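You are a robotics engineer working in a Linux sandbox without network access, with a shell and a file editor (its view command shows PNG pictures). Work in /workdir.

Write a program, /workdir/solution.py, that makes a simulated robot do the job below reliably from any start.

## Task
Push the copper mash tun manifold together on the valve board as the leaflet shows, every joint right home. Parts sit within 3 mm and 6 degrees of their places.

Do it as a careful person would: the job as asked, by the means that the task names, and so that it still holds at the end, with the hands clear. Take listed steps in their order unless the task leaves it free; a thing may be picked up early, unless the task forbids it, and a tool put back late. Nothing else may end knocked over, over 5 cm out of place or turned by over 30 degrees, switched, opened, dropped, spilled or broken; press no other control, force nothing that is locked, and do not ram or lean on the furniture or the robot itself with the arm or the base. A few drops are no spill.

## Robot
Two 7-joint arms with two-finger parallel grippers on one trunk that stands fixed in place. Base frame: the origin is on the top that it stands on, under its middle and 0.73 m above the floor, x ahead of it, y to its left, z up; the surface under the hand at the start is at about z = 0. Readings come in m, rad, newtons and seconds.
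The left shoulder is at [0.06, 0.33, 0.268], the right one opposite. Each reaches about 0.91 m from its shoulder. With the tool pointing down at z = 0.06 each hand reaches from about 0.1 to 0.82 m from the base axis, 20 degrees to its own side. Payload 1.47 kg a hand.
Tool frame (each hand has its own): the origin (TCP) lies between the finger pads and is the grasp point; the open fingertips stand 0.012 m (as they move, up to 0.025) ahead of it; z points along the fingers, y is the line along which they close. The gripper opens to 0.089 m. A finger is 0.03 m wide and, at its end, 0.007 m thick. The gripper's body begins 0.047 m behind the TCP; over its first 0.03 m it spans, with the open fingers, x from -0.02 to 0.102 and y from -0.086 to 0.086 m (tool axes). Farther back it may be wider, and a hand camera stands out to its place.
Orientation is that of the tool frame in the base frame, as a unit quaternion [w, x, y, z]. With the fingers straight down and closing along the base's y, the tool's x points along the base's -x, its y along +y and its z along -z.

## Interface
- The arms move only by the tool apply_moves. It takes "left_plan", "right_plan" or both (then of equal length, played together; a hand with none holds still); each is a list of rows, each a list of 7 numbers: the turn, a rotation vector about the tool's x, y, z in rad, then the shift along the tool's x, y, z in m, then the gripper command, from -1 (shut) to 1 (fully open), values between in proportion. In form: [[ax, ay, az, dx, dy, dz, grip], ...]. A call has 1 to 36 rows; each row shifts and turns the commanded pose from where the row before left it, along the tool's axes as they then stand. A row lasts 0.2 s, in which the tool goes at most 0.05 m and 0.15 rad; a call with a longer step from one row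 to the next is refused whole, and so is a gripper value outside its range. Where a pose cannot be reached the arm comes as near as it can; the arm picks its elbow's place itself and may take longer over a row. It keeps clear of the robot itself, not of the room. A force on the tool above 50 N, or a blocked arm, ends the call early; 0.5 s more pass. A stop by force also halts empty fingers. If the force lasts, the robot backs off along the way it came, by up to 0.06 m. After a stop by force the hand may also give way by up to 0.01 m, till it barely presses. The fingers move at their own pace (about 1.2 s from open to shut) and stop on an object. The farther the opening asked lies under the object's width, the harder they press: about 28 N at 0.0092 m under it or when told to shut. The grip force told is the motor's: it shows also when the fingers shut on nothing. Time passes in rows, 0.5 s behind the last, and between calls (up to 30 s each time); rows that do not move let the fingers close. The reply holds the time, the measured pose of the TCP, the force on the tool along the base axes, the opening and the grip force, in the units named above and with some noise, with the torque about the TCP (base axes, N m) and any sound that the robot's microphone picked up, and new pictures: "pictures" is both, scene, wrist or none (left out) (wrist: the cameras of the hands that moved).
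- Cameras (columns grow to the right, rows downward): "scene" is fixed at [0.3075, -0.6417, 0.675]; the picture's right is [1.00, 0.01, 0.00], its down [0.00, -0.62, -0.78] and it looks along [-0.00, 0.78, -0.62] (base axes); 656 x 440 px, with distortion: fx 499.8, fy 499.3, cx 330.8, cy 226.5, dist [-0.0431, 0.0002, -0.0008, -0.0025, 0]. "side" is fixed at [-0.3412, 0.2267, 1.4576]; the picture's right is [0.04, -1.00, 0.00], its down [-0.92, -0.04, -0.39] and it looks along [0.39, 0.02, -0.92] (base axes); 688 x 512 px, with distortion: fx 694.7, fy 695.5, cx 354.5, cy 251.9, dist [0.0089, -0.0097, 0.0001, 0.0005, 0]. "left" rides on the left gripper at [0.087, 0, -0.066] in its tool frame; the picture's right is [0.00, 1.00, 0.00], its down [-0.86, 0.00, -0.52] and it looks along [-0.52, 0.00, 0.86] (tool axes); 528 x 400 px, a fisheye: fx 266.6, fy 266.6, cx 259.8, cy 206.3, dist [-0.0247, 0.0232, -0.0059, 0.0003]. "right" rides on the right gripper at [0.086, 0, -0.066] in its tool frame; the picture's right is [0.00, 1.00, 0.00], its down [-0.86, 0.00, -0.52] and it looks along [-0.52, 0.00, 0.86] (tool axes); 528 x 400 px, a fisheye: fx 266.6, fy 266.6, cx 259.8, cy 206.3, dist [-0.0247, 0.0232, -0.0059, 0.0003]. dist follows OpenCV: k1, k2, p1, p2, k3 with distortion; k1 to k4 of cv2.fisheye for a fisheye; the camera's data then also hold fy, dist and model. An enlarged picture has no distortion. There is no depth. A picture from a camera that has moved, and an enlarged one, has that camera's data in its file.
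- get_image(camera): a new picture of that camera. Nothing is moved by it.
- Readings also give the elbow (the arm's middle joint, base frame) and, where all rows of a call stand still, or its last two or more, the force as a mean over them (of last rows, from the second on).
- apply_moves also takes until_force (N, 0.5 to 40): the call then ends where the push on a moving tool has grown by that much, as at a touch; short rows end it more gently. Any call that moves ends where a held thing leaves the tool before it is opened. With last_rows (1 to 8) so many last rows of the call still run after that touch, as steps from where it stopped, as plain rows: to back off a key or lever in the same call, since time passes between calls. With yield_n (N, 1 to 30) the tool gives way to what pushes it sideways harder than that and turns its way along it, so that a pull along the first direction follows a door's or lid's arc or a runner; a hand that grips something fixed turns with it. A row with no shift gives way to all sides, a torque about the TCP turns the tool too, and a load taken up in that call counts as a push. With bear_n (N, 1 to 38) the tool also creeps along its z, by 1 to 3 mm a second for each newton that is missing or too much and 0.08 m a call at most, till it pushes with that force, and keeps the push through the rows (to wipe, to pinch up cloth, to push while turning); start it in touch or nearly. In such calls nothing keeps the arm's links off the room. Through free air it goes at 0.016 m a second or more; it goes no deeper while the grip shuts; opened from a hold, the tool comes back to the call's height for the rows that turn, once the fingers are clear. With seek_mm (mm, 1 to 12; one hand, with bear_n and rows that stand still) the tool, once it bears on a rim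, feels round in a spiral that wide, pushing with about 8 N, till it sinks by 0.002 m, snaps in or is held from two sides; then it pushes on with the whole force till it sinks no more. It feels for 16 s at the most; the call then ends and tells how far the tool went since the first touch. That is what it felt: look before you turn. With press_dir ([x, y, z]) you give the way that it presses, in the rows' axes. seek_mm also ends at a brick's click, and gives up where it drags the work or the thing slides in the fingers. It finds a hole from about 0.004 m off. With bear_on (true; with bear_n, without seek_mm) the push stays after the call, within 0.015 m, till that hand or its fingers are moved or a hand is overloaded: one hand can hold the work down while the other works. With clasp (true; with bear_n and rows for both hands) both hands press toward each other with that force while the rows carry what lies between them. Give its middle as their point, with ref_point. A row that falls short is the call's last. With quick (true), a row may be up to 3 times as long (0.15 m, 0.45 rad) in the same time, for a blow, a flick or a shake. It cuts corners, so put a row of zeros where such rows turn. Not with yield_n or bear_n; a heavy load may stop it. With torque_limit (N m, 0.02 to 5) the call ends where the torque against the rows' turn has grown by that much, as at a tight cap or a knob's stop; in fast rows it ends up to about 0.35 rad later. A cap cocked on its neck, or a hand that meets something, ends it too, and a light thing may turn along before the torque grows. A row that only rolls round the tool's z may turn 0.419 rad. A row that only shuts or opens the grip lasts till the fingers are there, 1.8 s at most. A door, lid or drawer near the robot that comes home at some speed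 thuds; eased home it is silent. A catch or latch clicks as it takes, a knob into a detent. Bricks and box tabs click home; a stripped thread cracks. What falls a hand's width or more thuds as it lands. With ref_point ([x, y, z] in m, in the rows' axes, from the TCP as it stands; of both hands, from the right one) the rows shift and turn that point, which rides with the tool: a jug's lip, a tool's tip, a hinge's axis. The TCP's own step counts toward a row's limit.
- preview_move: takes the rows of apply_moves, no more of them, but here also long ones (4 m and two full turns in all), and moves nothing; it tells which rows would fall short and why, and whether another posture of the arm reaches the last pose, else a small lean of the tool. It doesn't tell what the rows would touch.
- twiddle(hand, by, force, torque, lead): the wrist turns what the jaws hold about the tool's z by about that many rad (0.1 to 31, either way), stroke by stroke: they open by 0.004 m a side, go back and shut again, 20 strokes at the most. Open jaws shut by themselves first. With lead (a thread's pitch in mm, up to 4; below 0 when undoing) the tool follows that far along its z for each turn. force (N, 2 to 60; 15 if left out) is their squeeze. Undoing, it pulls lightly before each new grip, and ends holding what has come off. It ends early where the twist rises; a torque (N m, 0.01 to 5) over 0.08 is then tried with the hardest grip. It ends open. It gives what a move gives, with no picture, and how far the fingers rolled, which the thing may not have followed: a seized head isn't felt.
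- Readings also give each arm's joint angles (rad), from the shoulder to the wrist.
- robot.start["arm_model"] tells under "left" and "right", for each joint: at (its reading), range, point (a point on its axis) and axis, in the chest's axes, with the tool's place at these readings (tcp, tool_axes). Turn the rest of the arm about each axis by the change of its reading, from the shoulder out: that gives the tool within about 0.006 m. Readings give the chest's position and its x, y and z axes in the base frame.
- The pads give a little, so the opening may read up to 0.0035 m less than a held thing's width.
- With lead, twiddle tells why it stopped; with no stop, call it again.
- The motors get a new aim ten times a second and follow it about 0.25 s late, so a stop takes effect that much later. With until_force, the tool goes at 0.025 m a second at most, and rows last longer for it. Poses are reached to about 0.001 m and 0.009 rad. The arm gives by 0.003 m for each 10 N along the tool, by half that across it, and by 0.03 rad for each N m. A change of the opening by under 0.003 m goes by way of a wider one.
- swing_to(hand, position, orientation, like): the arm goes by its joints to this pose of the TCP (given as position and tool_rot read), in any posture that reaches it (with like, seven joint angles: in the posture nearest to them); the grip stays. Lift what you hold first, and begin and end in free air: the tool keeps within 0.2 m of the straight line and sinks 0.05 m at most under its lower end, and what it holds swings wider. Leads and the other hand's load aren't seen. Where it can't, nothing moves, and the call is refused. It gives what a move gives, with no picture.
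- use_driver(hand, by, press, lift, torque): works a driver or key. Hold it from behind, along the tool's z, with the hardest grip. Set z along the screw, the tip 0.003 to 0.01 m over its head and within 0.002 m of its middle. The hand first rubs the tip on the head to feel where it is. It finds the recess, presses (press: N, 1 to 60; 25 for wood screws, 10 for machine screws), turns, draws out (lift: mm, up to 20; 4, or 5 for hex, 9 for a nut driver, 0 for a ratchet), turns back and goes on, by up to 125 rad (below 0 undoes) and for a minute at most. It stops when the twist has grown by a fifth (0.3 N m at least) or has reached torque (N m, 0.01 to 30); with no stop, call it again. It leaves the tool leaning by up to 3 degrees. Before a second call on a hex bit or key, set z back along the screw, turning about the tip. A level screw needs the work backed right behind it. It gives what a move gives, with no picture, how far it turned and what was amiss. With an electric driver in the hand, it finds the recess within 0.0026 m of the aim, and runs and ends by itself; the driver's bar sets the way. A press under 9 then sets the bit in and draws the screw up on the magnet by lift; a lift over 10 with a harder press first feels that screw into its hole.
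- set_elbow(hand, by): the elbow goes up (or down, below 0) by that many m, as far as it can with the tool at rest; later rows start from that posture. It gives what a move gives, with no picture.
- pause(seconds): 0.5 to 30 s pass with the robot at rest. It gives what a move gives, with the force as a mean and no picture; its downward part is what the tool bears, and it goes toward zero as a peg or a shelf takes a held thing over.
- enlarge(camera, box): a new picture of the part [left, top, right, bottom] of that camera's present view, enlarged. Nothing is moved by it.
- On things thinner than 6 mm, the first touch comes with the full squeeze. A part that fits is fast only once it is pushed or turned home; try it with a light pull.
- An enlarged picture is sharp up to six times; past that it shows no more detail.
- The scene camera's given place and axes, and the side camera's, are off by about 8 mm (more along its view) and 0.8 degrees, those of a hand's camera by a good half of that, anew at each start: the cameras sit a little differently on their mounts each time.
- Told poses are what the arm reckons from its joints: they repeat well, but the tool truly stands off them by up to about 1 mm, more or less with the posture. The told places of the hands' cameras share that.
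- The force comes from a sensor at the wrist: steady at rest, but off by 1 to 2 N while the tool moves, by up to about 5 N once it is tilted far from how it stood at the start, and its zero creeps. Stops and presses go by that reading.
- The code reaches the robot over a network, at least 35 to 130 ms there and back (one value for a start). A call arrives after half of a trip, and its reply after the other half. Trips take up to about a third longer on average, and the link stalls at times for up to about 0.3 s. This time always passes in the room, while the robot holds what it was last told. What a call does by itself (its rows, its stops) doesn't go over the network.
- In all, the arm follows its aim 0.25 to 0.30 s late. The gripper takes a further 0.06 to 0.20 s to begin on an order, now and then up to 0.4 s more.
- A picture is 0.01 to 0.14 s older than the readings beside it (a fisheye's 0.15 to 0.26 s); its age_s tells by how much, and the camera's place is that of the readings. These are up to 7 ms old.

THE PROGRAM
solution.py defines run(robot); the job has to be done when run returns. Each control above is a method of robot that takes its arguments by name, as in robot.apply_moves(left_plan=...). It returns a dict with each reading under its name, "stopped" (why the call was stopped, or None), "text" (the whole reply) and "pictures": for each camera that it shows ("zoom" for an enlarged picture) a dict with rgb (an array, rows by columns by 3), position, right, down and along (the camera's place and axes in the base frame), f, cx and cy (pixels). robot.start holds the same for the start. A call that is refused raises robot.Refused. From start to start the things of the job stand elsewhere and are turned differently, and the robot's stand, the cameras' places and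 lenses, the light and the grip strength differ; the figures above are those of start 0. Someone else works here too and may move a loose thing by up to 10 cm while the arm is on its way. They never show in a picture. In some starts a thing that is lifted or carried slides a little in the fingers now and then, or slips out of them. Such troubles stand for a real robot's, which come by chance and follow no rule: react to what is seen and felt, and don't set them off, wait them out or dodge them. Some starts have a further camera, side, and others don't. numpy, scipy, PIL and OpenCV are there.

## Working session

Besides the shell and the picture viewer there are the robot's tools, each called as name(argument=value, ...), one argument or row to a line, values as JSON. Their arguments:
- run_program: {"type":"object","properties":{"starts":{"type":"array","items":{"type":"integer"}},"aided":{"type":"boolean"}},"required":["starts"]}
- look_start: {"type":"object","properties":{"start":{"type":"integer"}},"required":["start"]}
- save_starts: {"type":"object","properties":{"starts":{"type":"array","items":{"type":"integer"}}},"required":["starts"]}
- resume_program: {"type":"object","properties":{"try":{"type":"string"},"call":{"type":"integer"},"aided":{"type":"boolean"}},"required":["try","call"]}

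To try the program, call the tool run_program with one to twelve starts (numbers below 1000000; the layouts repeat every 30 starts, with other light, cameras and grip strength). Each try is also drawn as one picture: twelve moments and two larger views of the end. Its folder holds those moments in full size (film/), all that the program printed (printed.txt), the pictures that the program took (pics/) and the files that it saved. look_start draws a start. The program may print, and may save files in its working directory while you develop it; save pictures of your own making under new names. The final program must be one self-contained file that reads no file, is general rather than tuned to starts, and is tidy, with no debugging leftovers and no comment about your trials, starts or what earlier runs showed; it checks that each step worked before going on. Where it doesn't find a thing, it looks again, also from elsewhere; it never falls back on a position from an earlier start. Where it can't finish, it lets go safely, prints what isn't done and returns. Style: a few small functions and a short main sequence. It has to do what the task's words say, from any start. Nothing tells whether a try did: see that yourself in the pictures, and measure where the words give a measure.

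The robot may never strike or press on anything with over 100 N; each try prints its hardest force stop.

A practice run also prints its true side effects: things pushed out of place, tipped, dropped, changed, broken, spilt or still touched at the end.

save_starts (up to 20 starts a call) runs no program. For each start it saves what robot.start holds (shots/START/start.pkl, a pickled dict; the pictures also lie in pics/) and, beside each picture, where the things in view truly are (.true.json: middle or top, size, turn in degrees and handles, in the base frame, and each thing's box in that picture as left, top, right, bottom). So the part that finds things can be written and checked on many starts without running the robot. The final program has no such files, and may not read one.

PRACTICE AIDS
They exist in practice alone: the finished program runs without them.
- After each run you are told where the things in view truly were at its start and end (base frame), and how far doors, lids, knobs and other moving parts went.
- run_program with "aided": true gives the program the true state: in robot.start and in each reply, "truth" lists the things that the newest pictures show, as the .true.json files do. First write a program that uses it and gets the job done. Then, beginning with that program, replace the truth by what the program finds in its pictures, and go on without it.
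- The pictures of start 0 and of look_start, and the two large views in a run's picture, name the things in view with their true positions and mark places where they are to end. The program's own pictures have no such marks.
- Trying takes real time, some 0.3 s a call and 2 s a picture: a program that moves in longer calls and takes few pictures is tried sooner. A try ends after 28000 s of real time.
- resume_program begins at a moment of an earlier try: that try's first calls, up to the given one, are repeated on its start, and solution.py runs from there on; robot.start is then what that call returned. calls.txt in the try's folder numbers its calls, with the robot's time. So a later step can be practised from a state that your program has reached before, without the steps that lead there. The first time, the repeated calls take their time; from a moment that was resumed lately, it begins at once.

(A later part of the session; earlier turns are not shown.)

```bash
cd /workdir && wc -l src/*.py dev/dbg.py && cat src/0*.py src/1*.py
```

```text
   29 src/00_head.py
   78 src/10_geometry.py
  133 src/15_shapes.py
  104 src/20_camera.py
  222 src/30_fit.py
  199 src/40_arm.py
  251 src/50_bench.py
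  251 src/60_grip.py
  116 src/70_join.py
  121 src/90_main.py
  127 dev/dbg.py
 1631 total
"""Assemble the copper mash tun manifold on its valve board, in the leaflet's order.

The hand cameras find the board and the parts by fitting their shapes to edges. Each part is first
laid flat on the board, gripped afresh, measured against its joint and pushed home. At the end the
whole manifold is measured, and whatever is off its place is put right.
"""
from collections import namedtuple
from contextlib import suppress
from functools import cache, cached_property
from itertools import islice, pairwise, product

import cv2
import numpy as np
from numpy.linalg import inv, norm
from scipy.spatial import ConvexHull
from scipy.spatial.transform import Rotation

PIPE, SOCKET, WAIST = 0.011, 0.0133, 0.0124     # outer radii
SHOULDER, LEG = 0.014, 0.0308                   # from a fitting's middle to its sockets and their mouths
DEPTH = 0.0161                                  # of a joint that is home
AXIS = 0.0135                                   # height of the manifold's axes over the board
PITCH = 0.075                                   # between two branches
OVERTRAVEL = 0.0005                             # a part is pushed so far past its drawn place
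BOARD_TOP = 0.0175
FULL_OPENING = 0.089
HOVER = 0.155                                   # height of the TCP between two places
ELBOW_ROOM = 0.75                               # from the board's middle to the wall on its left
X, Y, UP = np.eye(3)


# ---------------------------------------------------------------- geometry

def turn(vector):
    """Rotation matrix of a rotation vector."""
    return cv2.Rodrigues(np.asarray(vector, float))[0]


def angles(rotation):
    """Rotation vector of a rotation matrix."""
    return Rotation.from_matrix(rotation).as_rotvec()


def pose(place=(0, 0, 0), rotation=np.eye(3)):
    T = np.eye(4)
    T[:3, :3], T[:3, 3] = rotation, place
    return T


def flat(x=0.0, y=0.0, z=0.0, yaw=0.0):
    return pose((x, y, z), turn(yaw * UP))


def hand_pose(place, heading, lean=0.0):
    """Fingers down, closing level, camera toward the heading; a positive lean lifts the camera."""
    return pose(place, turn(heading * UP) @ turn(np.pi * X) @ turn(lean * Y))


def shifted(T, by):
    return pose(T[:3, 3] + by, T[:3, :3])


def at_height(T, z):
    return shifted(T, (z - T[2, 3]) * UP)


def backed(T, rise):
    """A hand's pose drawn back along its fingers, or more steeply where they lean far, till it is so much higher."""
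    aside = T[:2, 2] / T[2, 2]
    return shifted(T, rise * np.r_[aside / max(1, norm(aside) / 0.62), 1])


def over(T):
    return backed(T, HOVER - T[2, 3])


def between(A, B, share):
    twist = angles(B[:3, :3] @ A[:3, :3].T)
    return pose(A[:3, 3] + share * (B[:3, 3] - A[:3, 3]), turn(share * twist) @ A[:3, :3])


def placed(T, points):
    return np.asarray(points, float) @ T[:3, :3].T + T[:3, 3]


def heading_of(T):
    return np.arctan2(T[1, 0], T[0, 0])


def apart(A, B):
    return norm(A[:3, 3] - B[:3, 3])


def angle_between(A, B):
    return norm(angles(A[:3, :3].T @ B[:3, :3]))


def unit(vectors):
    return vectors / (norm(vectors, axis=-1, keepdims=True) + 1e-12)


def grid(*ranges):
    return np.stack(np.meshgrid(*ranges, indexing='ij'), -1).reshape(-1, len(ranges)).astype(float)


def circle(count):
    return np.arange(count) * 2 * np.pi / count


# ---------------------------------------------------------------- shapes
# A shape is a list of convex solids, each given by its corner points. A part's x axis points
# toward the joint that it is pushed onto; the board's points along the main line to the valve.

def ring(middle, axis, radius):
    side, around = unit(np.cross(axis, UP + 1e-6 * Y)), circle(24)[:, None]
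    return middle + radius * (np.cos(around) * side + np.sin(around) * np.cross(side, axis))


def tube(axis, start, end, radius):
    return np.vstack([ring(at * axis, axis, radius) for at in (start, end)])


BEND = np.vstack([ring(SHOULDER * (1 - np.array([np.sin(a), np.cos(a), 1])), np.cos(a) * X - np.sin(a) * Y, WAIST)
                  for a in circle(24)[:7]])
PARTS = {
    'tee': [tube(axis, SHOULDER, LEG, SOCKET) for axis in (X, -X, Y)]
    + [tube(X, -SHOULDER, SHOULDER, WAIST), tube(Y, 0, SHOULDER, WAIST)],
    'elbow': [tube(X, SHOULDER, LEG, SOCKET), tube(Y, SHOULDER, LEG, SOCKET), BEND],
    'short pipe': [tube(X, -0.0224, 0.0224, PIPE)],
    'drilled pipe': [tube(X, -0.0742, 0.0742, PIPE)],
    'stop end': [tube(X, -0.007, 0.0103, 0.0132), tube(X, -0.0103, -0.007, 0.0122)],
}
FITTINGS = ('tee', 'elbow')
SHEET_TOP = np.array([0.15, 0, 0.26])
SHAPES = {
    **PARTS,
    'board': [grid((-0.249, 0.1398), (-0.0318, 0.191), (-0.0011, -0.001))],
    'slab': [grid((-0.249, 0.1398), (-0.0318, 0.191), (-0.1, 0))],
    'strip': [grid((-0.246, 0.021), (0.1017, 0.1138), (-0.01, 0.0025))],
    'stub': [tube(X, LEG - DEPTH, 0.047, PIPE)],
    'valve': [grid((0.052, 0.137), (-0.025, 0.025), (0, 0.033)), tube(X, 0.043, 0.052, 0.016) + AXIS * UP,
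              grid((0.073, 0.094), (-0.013, 0.067), (0.03, 0.04))],
    'leaflet': [np.vstack([grid((0, 0.17), (-0.212, 0.212), (0,)), grid((0, 0.02), (-0.212, 0.212), (0,)) + SHEET_TOP])],
    'mill': [grid((-0.075, 0.075), (side * 0.042, side * 0.0855), (-0.045, 0)) for side in (1, -1)]
    + [grid((side * 0.0215, side * 0.075), (-0.042, 0.042), (-0.045, 0)) for side in (1, -1)]
    + [tube(UP, 0, 0.073, 0.006) + foot for foot in grid((-0.055, 0.055), (-0.055, 0.055), (0,))],
    'arm base': [tube(UP, 0, 0.008, 0.063), tube(UP, 0.19, 0.33, 0.09),
                 np.vstack([tube(UP, 0, 0.2, 0.06) + ahead * X for ahead in (0, 0.017)])],
    'trunk': [tube(UP, 0, 0.09, 0.052), grid((-0.2, 0.01), (-0.04, 0.04), (0, 0.8))],
    'table': [grid((-2, 2), (-2, 2), (-1, 0))],
    'wall': [grid((0, 1), (-2, 2), (0, 2))],
}
FACES = {kind: [np.unique(ConvexHull(solid).equations.round(6), axis=0) for solid in solids]
         for kind, solids in SHAPES.items()}
CORNERS = {kind: np.vstack(solids) for kind, solids in SHAPES.items()}
RADIUS = {kind: CORNERS[kind][:, 2].max() for kind in PARTS}
SPAN = {kind: norm(corners, axis=1).max() for kind, corners in CORNERS.items()}


class Thing:
    def __init__(self, kind, T):
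        self.kind, self.T = kind, T

    @property
    def place(self):
        return self.T[:3, 3]

    @property
    def tilt(self):
        """How far a part is from lying flat."""
        return np.arccos(min(abs(self.T[2, 2]), 1)) if self.kind in FITTINGS else np.arcsin(min(abs(self.T[2, 0]), 1))

    def lies(self):
        """Its pose and, for a pipe, the one with the ends exchanged."""
        return [self.T, self.T @ flat(yaw=np.pi)] if self.kind.endswith('pipe') else [self.T]

    def solids(self):
        return [placed(self.T, solid) for solid in SHAPES[self.kind]]

    def right_side_up(self):
        """Of the poses that a part's symmetry makes alike, take the one whose z points upward."""
        x, y, z = self.T[:3, :3].T
        if self.kind not in FITTINGS:
            y = unit(np.cross(UP + 1e-6 * Y, x))
        elif z[2] < 0:
            x, y = (-x, y) if self.kind == 'tee' else (y, x)
        self.T = pose(self.place, np.column_stack([x, y, np.cross(x, y)]))


def nose(kind):
    return CORNERS[kind][:, 0].max()


def solids_of(things):
    return [solid for thing in things for solid in thing.solids()]


def room(balls, things):
    """The least distance of balls (rows of x, y, z, radius) from the things."""
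    least = 0.03
    for thing in things:
        local = (balls[:, :3] - thing.place) @ thing.T[:3, :3]
        near = norm(local, axis=1) - balls[:, 3] < SPAN[thing.kind] + least
        for faces in FACES[thing.kind] if near.any() else ():
            least = min(least, np.min((local[near] @ faces[:, :3].T + faces[:, 3]).max(1) - balls[near, 3]))
    return least


def fingertip(opening):
    """How far the fingertips stand ahead of the TCP."""
    return 0.025 - 0.013 * (max(opening - 0.018, 0) / 0.071) ** 2


def hand_solids(opening):
    """Fingers, knuckles and body in the tool's frame, as they hide things from the hand's camera."""
    y, z = opening / 2, fingertip(opening)
    finger = np.vstack([grid((-0.015, 0.015), (y, y + 0.007), (z,)),
                        grid((-0.015, 0.015), (y, y + 0.013), (z - 0.015, z - 0.05))])
    knuckle = np.vstack([grid((-0.014, 0.014), (y - 0.004, y + 0.02), (z - 0.045,)),
                         grid((-0.01, 0.01), (0.02, y + 0.042), (-0.055, -0.075)),
                         grid((-0.01, 0.01), (0.02, 0.055), (-0.105,))])
    body = np.vstack([grid((-0.021, 0.021), (-0.05, 0.05), (-0.062,)), grid((-0.036, 0.036), (-0.05, 0.05), (-0.11,))])
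    return [finger, finger * (1, -1, 1), knuckle, knuckle * (1, -1, 1), body]


def hand_balls(T, opening):
    """Balls that fill the fingers, the gripper, its camera and the wrist at a pose."""
    y, z, across = opening / 2, fingertip(opening), np.linspace(-0.015, 0.015, 7)
    side = np.vstack([grid(across, (y, y + 0.007), (z, z - 0.005, z - 0.01, z - 0.015), (0,)),
                      grid(across, (y, y + 0.013), (z - 0.02, z - 0.03, z - 0.04), (0,)),
                      (0, y + 0.008, z - 0.055, 0.016), (0, y + 0.026, -0.065, 0.017), (0, 0.03, -0.095, 0.028)])
    balls = np.vstack([side, side * (1, -1, 1, 1), (0.087, 0, -0.066, 0.02), (0.06, 0, -0.09, 0.018),
                       (-0.03, 0, -0.105, 0.027), grid((0,), (0,), (-0.11, -0.15, -0.2, -0.25), (0.046,))])
    return np.column_stack([placed(T, balls[:, :3]), balls[:, 3]])


def part_balls(kind, T):
    corners = np.vstack([CORNERS[kind][::3], [solid.mean(0) for solid in SHAPES[kind]]])
    points = placed(T, np.vstack([corners * (share, 1, 1) for share in (1, 0.75, 0.5, 0.25, 0)]))
    return np.column_stack([points, np.zeros(len(points))])
```

```bash
cd /workdir && cat src/20*.py src/30*.py
```

```text
# ---------------------------------------------------------------- pictures

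class View:
    """One picture with its camera's geometry, corrected by how the camera truly sits on its mount."""

    def __init__(self, picture, mount, hand=()):
        axes = np.column_stack([picture['right'], picture['down'], picture['along']])
        self.told = pose(picture['position'], Rotation.from_matrix(axes).as_matrix())
        self.rgb, self.focal, self.hand = picture['rgb'], picture['f'], list(hand)
        self.middle = np.array([picture['cx'], picture['cy']]) - 0.5       # told from the first pixel's corner
        self.bend = np.r_[picture['dist'][::-1], 1] if picture.get('model') == 'fisheye' else None
        self.correct(mount)

    def correct(self, mount):
        T = self.told @ pose(mount[:3], turn(mount[3:]))
        self.eye, self.axes = T[:3, 3], T[:3, :3]

    def pixels(self, points):
        seen = (points - self.eye) @ self.axes
        if self.bend is None:
            return self.middle + self.focal * seen[..., :2] / np.maximum(seen[..., 2:], 1e-3)
        angle = np.arctan2(norm(seen[..., :2], axis=-1, keepdims=True), seen[..., 2:])
        return self.middle + self.focal * unit(seen[..., :2]) * angle * np.polyval(self.bend, angle ** 2)

    def sample(self, image, points, outside=0):
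        """The image's values at a 2-D array of points in space."""
        return cv2.remap(image, self.pixels(points).astype(np.float32), None, cv2.INTER_LINEAR,
                         borderValue=(outside,) * 4)

    @cached_property
    def logs(self):
        return np.log(np.maximum(cv2.GaussianBlur(self.rgb.astype(np.float32), (0, 0), 0.9) - 10, 4))

    @cached_property
    def redness(self):
        """log(red / green): highest on copper, middling on wood, lowest on the table; blind to shadows."""
        return self.logs[..., 0] - self.logs[..., 1]

    @cached_property
    def brightness(self):
        return cv2.GaussianBlur(self.rgb.astype(np.float32) @ np.float32([0.3, 0.59, 0.11]), (0, 0), 0.6)

    @cached_property
    def blind(self):
        """Mask of the pixels that tell nothing: the hand's own fingers and the picture's rim."""
        dark = cv2.dilate((self.rgb.max(2) < 4).astype(np.uint8), np.ones((15, 15), np.uint8))
        fingers = cv2.dilate(self.cover(self.hand), np.ones((7, 7), np.uint8))
        return np.pad((fingers | dark * (self.bend is not None))[4:-4, 4:-4], 4, constant_values=1)

    def ahead(self, solids):
        """The solids, cut off where they reach behind a camera that is no fisheye."""
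        for solid in solids:
            depth = (solid - self.eye) @ self.axes[:, 2] - 0.02
            front = (depth > 0) | (self.bend is not None)
            share = depth[front, None] / (depth[front, None] - depth[~front])
            cuts = solid[front, None] + share[..., None] * (solid[~front] - solid[front, None])
            if front.any():
                yield np.vstack([solid[front], *cuts]) if cuts.size else solid

    def cover(self, solids):
        """Mask of the pixels that the solids cover."""
        mask = np.zeros(self.rgb.shape[:2], np.uint8)
        for solid in self.ahead(solids):
            hull = cv2.convexHull(np.clip(16 * self.pixels(solid), -1e6, 1e6).astype(np.int32))
            cv2.fillConvexPoly(mask, hull, 1, shift=4)
        return mask

    def outline(self, solids, others, spacing):
        """Points on the silhouette of the solids that no solid hides, with their outward image normals."""
        points, normals = [np.zeros((0, 3))], [np.zeros((0, 2))]
        for solid in self.ahead(solids):
            corners = solid[cv2.convexHull(self.pixels(solid).astype(np.float32), returnPoints=False).ravel()]
            sides = np.roll(corners, -1, 0) - corners
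            ends = np.cumsum(norm(sides, axis=1))
            along = np.arange(spacing / 2, ends[-1], spacing)
            side = np.searchsorted(ends, along)
            points.append(corners[side] + sides[side] + unit(sides[side]) * (along - ends[side])[:, None])
            tangent = self.pixels(points[-1] + 1e-4 * unit(sides[side])) - self.pixels(points[-1])
            normals.append(unit(tangent)[:, ::-1] * (1, -1))
        points, normals = np.vstack(points), np.vstack(normals)
        x, y = np.round(self.pixels(points) + 2.5 * normals).astype(int).T
        hidden = self.cover(solids + others) | self.blind
        free = hidden[np.clip(y, 0, len(hidden) - 1), np.clip(x, 0, hidden.shape[1] - 1)] == 0
        return points[free], normals[free]

    def edges(self, points, normals, reach, copper):
        """Across each outline point the likeliest edge: its pixel and how clear it is, from 0 to 1.

        Colour tells the edge of copper from that of a shadow, but only brightness is sharp.
        """
        count = int(max(2, reach * self.focal / norm(points.mean(0) - self.eye))) + 4
        offsets = np.arange(-count, count + 1.0)
        spots = (self.pixels(points)[:, None] + normals[:, None] * offsets[:, None]).astype(np.float32)
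        light, red = (cv2.remap(image, spots, None, cv2.INTER_LINEAR, borderMode=cv2.BORDER_REPLICATE)
                      for image in (self.brightness, self.redness))
        dimming = (light[:, 2:-4] - light[:, 4:-2]) / (light[:, :-6] + light[:, 6:] + 20)
        paling = np.clip((red[:, :-6] - red[:, 6:] - 0.03) / 0.1, 0, None)
        score = np.tanh(0.6 * paling) * (abs(dimming) + 0.012) if copper else dimming
        near = 1 - 0.5 * (offsets[4:-4] / offsets[-4]) ** 2
        rows, best = np.arange(len(score)), np.argmax(np.cbrt(score[:, 1:-1]) * near, 1) + 1
        before, top, after = (score[rows, best + i] for i in (-1, 0, 1))
        fine = np.clip(0.5 * (after - before) / np.maximum(2 * top - before - after, 1e-6), -1, 1)
        return spots[rows, best + 3] + normals * fine[:, None], np.clip(paling[rows, best] if copper else top / 0.06, 0, 1)

# ---------------------------------------------------------------- fitting shapes to pictures

# How freely a fit may shift and turn a thing, along and about the base's axes.
SLIDING = (1e-2, 1e-2, 1e-6, 1e-6, 1e-6, 1e-6)
PLANAR = (1e-2, 1e-2, 1e-6, 1e-6, 1e-6, 1e-1)
SPATIAL = (1e-2, 1e-2, 3e-3, 3e-2, 3e-2, 1e-1)
BAND = 0.11         # half the width of the strip of table that is searched from one place


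def nudged(T, change):
    return pose(T[:3, 3] + change[:3], turn(change[3:6]) @ T[:3, :3])


def refine(thing, views, freedom, others=(), reaches=(4, 3, 2, 1.2, 0.8), mount=None):
    """Slide a thing onto the edges in the views, and the camera's mount too where one is given.

    Tells for each view how many metres of the outline lie on an edge, and how many are in sight.
    """
    board = thing.kind == 'board'
    spacing = 0.005 if board else 0.0012
    others = solids_of(other for other in others if apart(other.T, thing.T) < SPAN[other.kind] + SPAN[thing.kind] + 0.02)
    slack = np.r_[freedom, () if mount is None else (1e-2,) * 3 + (2e-2,) * 3]
    for reach in np.array(reaches) / 1000:
        slopes, misses, heights, grains, owner = [np.zeros((0, len(slack)))], [()], [()], [()], [()]
        for number, view in enumerate(views):
            points, normals = view.outline(thing.solids(), others, spacing)
            if board:
                clear = unit(view.eye - points)[:, 2] > 0.55
                clear &= view.sample(cv2.dilate(view.cover(others), disc(11)), np.vstack([points, UP])[None])[0, :-1] == 0
                points, normals = points[clear], normals[clear]
            if len(points) < 5:
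                continue
            found, height = view.edges(points, normals, reach, copper=not board)
            metric = normals * norm(points - view.eye, axis=1, keepdims=True) / view.focal
            motions = [np.broadcast_to(axis, points.shape) for axis in np.eye(3)]
            motions += [np.cross(axis, points - thing.T[:3, 3]) for axis in np.eye(3)]
            motions += [-axis for axis in view.axes.T] + [np.cross(points - view.eye, axis) for axis in view.axes.T]
            here = view.pixels(points)
            slopes.append(np.column_stack([np.sum((view.pixels(points + 1e-5 * motion) - here) * metric, 1) / 1e-5
                                           for motion in motions[:len(slack)]]))
            misses.append(np.sum((found - here) * metric, 1))
            heights.append(height)
            grains.append(norm(metric, axis=1))
            owner.append([number] * len(points))
        J, miss, height, grain, owner = (np.concatenate(each) for each in (slopes, misses, heights, grains, owner))
        change = np.zeros(len(slack))
        for width in (1, 0.5, 0.25):
            weight = height / (1 + ((miss - J @ change) / (width * reach)) ** 2) ** 2 / 1e-6
            change = np.linalg.solve(J.T * weight @ J + np.diag(slack ** -2), J.T * weight @ miss)
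        thing.T = nudged(thing.T, change)
        if mount is not None:
            mount += change[6:]
            for view in views:
                view.correct(mount)
    good = height * np.exp(-((miss - J @ change) / np.maximum(0.0007, 2.4 * grain)) ** 2)
    return spacing * np.array([[good[owner == i].sum(), np.sum(owner == i)] for i in range(len(views))])


def confirmed(thing, view, others, freedom=PLANAR, astray=0.0):
    """Move a thing, which may be so far astray, onto its outline in a view; unless the view does not bear it out."""
    others, offsets = [other for other in others if other is not thing], np.arange(-astray, astray + 0.001, 0.006)
    best, share = None, 0.55
    for x, y in grid(offsets, offsets):
        trial = Thing(thing.kind, thing.T @ flat(x, y))
        good, seen = refine(trial, [view], freedom, others, (4, 4, 3, 2, 1.2, 0.8))[0]
        if good > max(share * seen, 0.025):
            best, share = trial, good / seen
    if best:
        thing.T = best.T
    return best is not None


def wrong_way_round(cap, view):
    """Whether the end that a stop end turns to the camera belies its pose: the mouth is dark, the closed end bright."""
    facing = unit(view.eye - cap.place) @ cap.T[:3, 0]
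    end = placed(cap.T, grid([np.sign(facing) * nose(cap.kind)], (-0.004, 0, 0.004), (-0.004, 0, 0.004)))
    light = np.median(view.sample(view.brightness, end[None])) / np.percentile(view.brightness[view.cover(cap.solids()) > 0], 85)
    return (facing > 0.5 and light > 0.5) or (facing < -0.5 and light < 0.33)


def plane(middle, half_x, half_y, cell):
    """A level sheet of points round a middle; rows run along x."""
    xs, ys = (np.arange(-round(half / cell), round(half / cell) + 1) * cell for half in (half_x, half_y))
    return (grid(xs, ys, [0]) + middle).reshape(len(xs), len(ys), 3)


def disc(width):
    return cv2.getStructuringElement(cv2.MORPH_ELLIPSE, (int(width) // 2 * 2 + 1,) * 2)


def colours(view, sheet):
    """Redness and yellowness on a sheet of points, both counted from the table's grey, and where they are known."""
    logs, known = view.sample(view.logs, sheet), view.sample(view.blind, sheet, 1) == 0
    red, yellow = logs[..., 0] - logs[..., 1], logs[..., 1] - logs[..., 2]
    lit = known & (logs[..., 1] > np.percentile(logs[known, 1], 75) - 0.8) if known.any() else ~known
    grey = lit & (yellow <= np.percentile(yellow[lit], 35))
    return red - np.median(red[grey]), yellow - np.median(yellow[grey]), known


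def copper(view, sheet, others):
    """From 1 where a small red thing stands out from its ground to -1 where none does; 0 where hidden."""
    cell = sheet[1, 0, 0] - sheet[0, 0, 0]
    red, known = view.sample(view.redness, sheet), view.sample(view.blind, sheet, 1) == 0
    taken = cv2.dilate(view.sample(view.cover(solids_of(others)), sheet), disc(0.006 / cell)) > 0
    red = cv2.morphologyEx(np.where(known & ~taken, red, -1).astype(np.float32), cv2.MORPH_CLOSE, disc(0.008 / cell))
    ground = cv2.morphologyEx(np.where(known & ~taken, red, 2).astype(np.float32), cv2.MORPH_ERODE, disc(0.05 / cell))
    ground = cv2.dilate(np.where(ground < 2, ground, -1), disc(0.05 / cell))
    return np.clip((red - ground - 0.16) / 0.05, -1, 1) * (known & ~taken)


def search(kind, rotations, views, maps, sheet, spot=None):
    """For each rotation the shape at its best place on the maps and the share of it that matches; best first.

    With a spot, which is a mask on the sheet, only those places count at which the shape touches it.
    """
    middle, cell = sheet.mean((0, 1)), sheet[1, 0, 0] - sheet[0, 0, 0]
    half, results = int(1.2 * SPAN[kind] / cell) + 3, []
    for R in rotations:
        solids, match, area = [solid @ R.T for solid in SHAPES[kind]], 0, 0
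        for view, evidence in zip(views, maps):
            ray, stencil = middle - view.eye, np.zeros((2 * half + 1,) * 2, np.float32)
            for solid in solids:
                corners = (solid[:, :2] - np.outer(solid[:, 2], ray[:2] / ray[2])) / cell + half
                cv2.fillConvexPoly(stencil, cv2.convexHull((16 * corners[:, ::-1]).astype(np.int32)), 1, shift=4)
            match += cv2.filter2D(evidence, -1, 2 * stencil - cv2.dilate(stencil, disc(5)), borderType=cv2.BORDER_CONSTANT)
            area += stencil.sum()
        touching = spot is None or cv2.filter2D(np.float32(spot), -1, stencil, borderType=cv2.BORDER_CONSTANT) > 0.5
        best = np.unravel_index((match * touching).argmax(), match.shape)
        results.append((match[best], match[best] / area, Thing(kind, pose(sheet[best], R))))
    return [result[1:] for result in sorted(results, key=lambda result: -result[0])]


def rests(kind, odd):
    """Rotations in which a part may be met: lying flat or, if odd, leaning and standing."""
    if kind == 'drilled pipe':
        return [] if odd else [turn(yaw * UP) for yaw in circle(90)[:45]]
    hinges = [turn(a * UP) @ X for a in circle(8)] if kind in FITTINGS else [Y, -Y]
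    tips = [turn(angle * hinge) for hinge in hinges for angle in circle(12)[1:4]] if odd else [np.eye(3)]
    return [turn(yaw * UP) @ tip for tip in tips for yaw in circle(18 if odd else 24)]


def recognise(views, point, reach, others):
    """Of the parts that come within reach of a point, the one whose outline the pictures bear out best; or None."""
    sheet = plane(point, reach + 0.1, reach + 0.1, 0.002)
    maps = [copper(view, sheet, others) for view in views]
    spot = (norm(sheet - point, axis=2) < reach) & (sum(maps) > 0)
    if spot.sum() < 15:
        return None
    best, merit, share = None, 0.01, 0
    for odd, kind in product((False, True), PARTS):
        if odd and share > 0.8:
            break
        for match, part in search(kind, rests(kind, odd), views, maps, sheet, spot)[:24 if kind == 'stop end' else 6]:
            good, seen = refine(part, views, SPATIAL, others).sum(0) if match > 0.45 else (0, 0)
            balls = part_balls(kind, part.T)
            if 2.3 * good - 1.3 * seen > merit and -0.012 < balls[:, 2].min() < 0.04 and room(balls, others) > -0.006:
                best, merit, share = part, 2.3 * good - 1.3 * seen, good / seen
    if best:
        best.right_side_up()
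        best.quality = share
    return best


def copper_spots(view, others):
    """Middles and lengths of the copper-coloured patches in the band under the camera that nothing known explains."""
    sheet = plane((0.33, view.eye[1], 0.017), 0.39, 0.33, 0.002)
    red = colours(view, sheet)[0]
    mask = cv2.morphologyEx(np.uint8(copper(view, sheet, others) > 0), cv2.MORPH_OPEN, disc(3))
    mask = cv2.morphologyEx(cv2.morphologyEx(mask, cv2.MORPH_CLOSE, disc(7)), cv2.MORPH_OPEN, disc(5))
    count, labels = cv2.connectedComponents(mask)
    spots = []
    for patch in (labels == i for i in range(1, count)):
        low, high = sheet[patch].min(0), sheet[patch].max(0)
        if patch.sum() > 60 and np.percentile(red[patch], 80) > 0.45 and low[1] - BAND < view.eye[1] < high[1] + BAND:
            spots.append(((low + high) / 2, norm(high - low)))
    return sorted(spots, key=lambda spot: -spot[1])


def find_mill(view):
    """The malt mill's wooden base with its window and its upright studs, or None if it is not under the camera."""
    sheet = plane((0.33, view.eye[1], 0.045), 0.25, 0.25, 0.003)
    red, _, known = colours(view, sheet)
    wood = (np.where(red > 0.2, 1, -1) * known).astype(np.float32)
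    match, mill = search('mill', [turn(yaw * UP) for yaw in circle(60)[:30]], [view], [wood], sheet)[0]
    window = np.all(abs(placed(inv(mill.T), sheet)[..., :2]) < (0.018, 0.038), 2)
    return mill if match > 0.95 and wood[window].mean() < -0.5 else None


def find_board(views):
    """The pale yellow board, if its edges bear it out. Its red valve handle tells which way round it lies."""
    sheet, handle = plane((0.33, 0, BOARD_TOP), 0.33, 0.75, 0.005), plane((0.084, 0.03, 0.04), 0.02, 0.03, 0.004)
    woods = [np.where((yellow > 0.15) & (red < 0.24), 1, -1) * known for red, yellow, known in (colours(view, sheet) for view in views)]
    for wood in [np.clip(sum(woods), -1, 1)] + woods:
        board = search('board', [turn(yaw * UP) for yaw in circle(120)[:60]], views[:1], [np.float32(wood)], sheet)[0][1]
        good, seen = refine(board, views, PLANAR, reaches=(12, 10, 8, 4, 3)).sum(0)
        ways = [board.T, board.T @ flat(*2 * CORNERS['board'].mean(0)[:2], 0, np.pi)]
        reds = [max(np.percentile(view.sample(view.logs, placed(T, handle)) @ (1, -2, 1), 90) for view in views) for T in ways]
        if good > max(0.6 * seen, 0.5) and max(reds) > 0.3:
            return Thing('board', ways[np.argmax(reds)])
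    return None


def find_leaflet(views, near):
    """The white sheet that leans on its stand behind a point, by the fall of light across its border."""
    def border(margin):
        foot = grid((-margin / 0.3,), np.linspace(-0.2, 0.2, 12))
        sides = grid(np.linspace(0.05, 0.9, 10), (-0.211 - margin, 0.211 + margin))
        return np.vstack([foot, sides]) @ [SHEET_TOP, Y]

    best = np.array([near[0] + 0.2, near[1], 0])
    for step, count in ((0.016, 8), (0.005, 3)):
        steps = np.arange(-count, count + 1) * step
        trials = [flat(x, y, 0, yaw) for x, y, yaw in best + grid(steps, steps, 4 * steps[abs(steps) < 0.06])]
        inner, outer = (np.array([placed(T, border(margin)) for T in trials]) for margin in (-0.7 * step, 0.7 * step))
        score = 0
        for view in views:
            known = (view.sample(view.blind, inner, 1) | view.sample(view.blind, outer, 1)) == 0
            score += np.sum(known * np.clip((view.sample(view.logs, inner) - view.sample(view.logs, outer))[..., 2], -0.2, 0.4), 1)
        T = trials[np.argmax(score)]
        best = np.array([*T[:2, 3], heading_of(T)])
    return Thing('leaflet', T)
```

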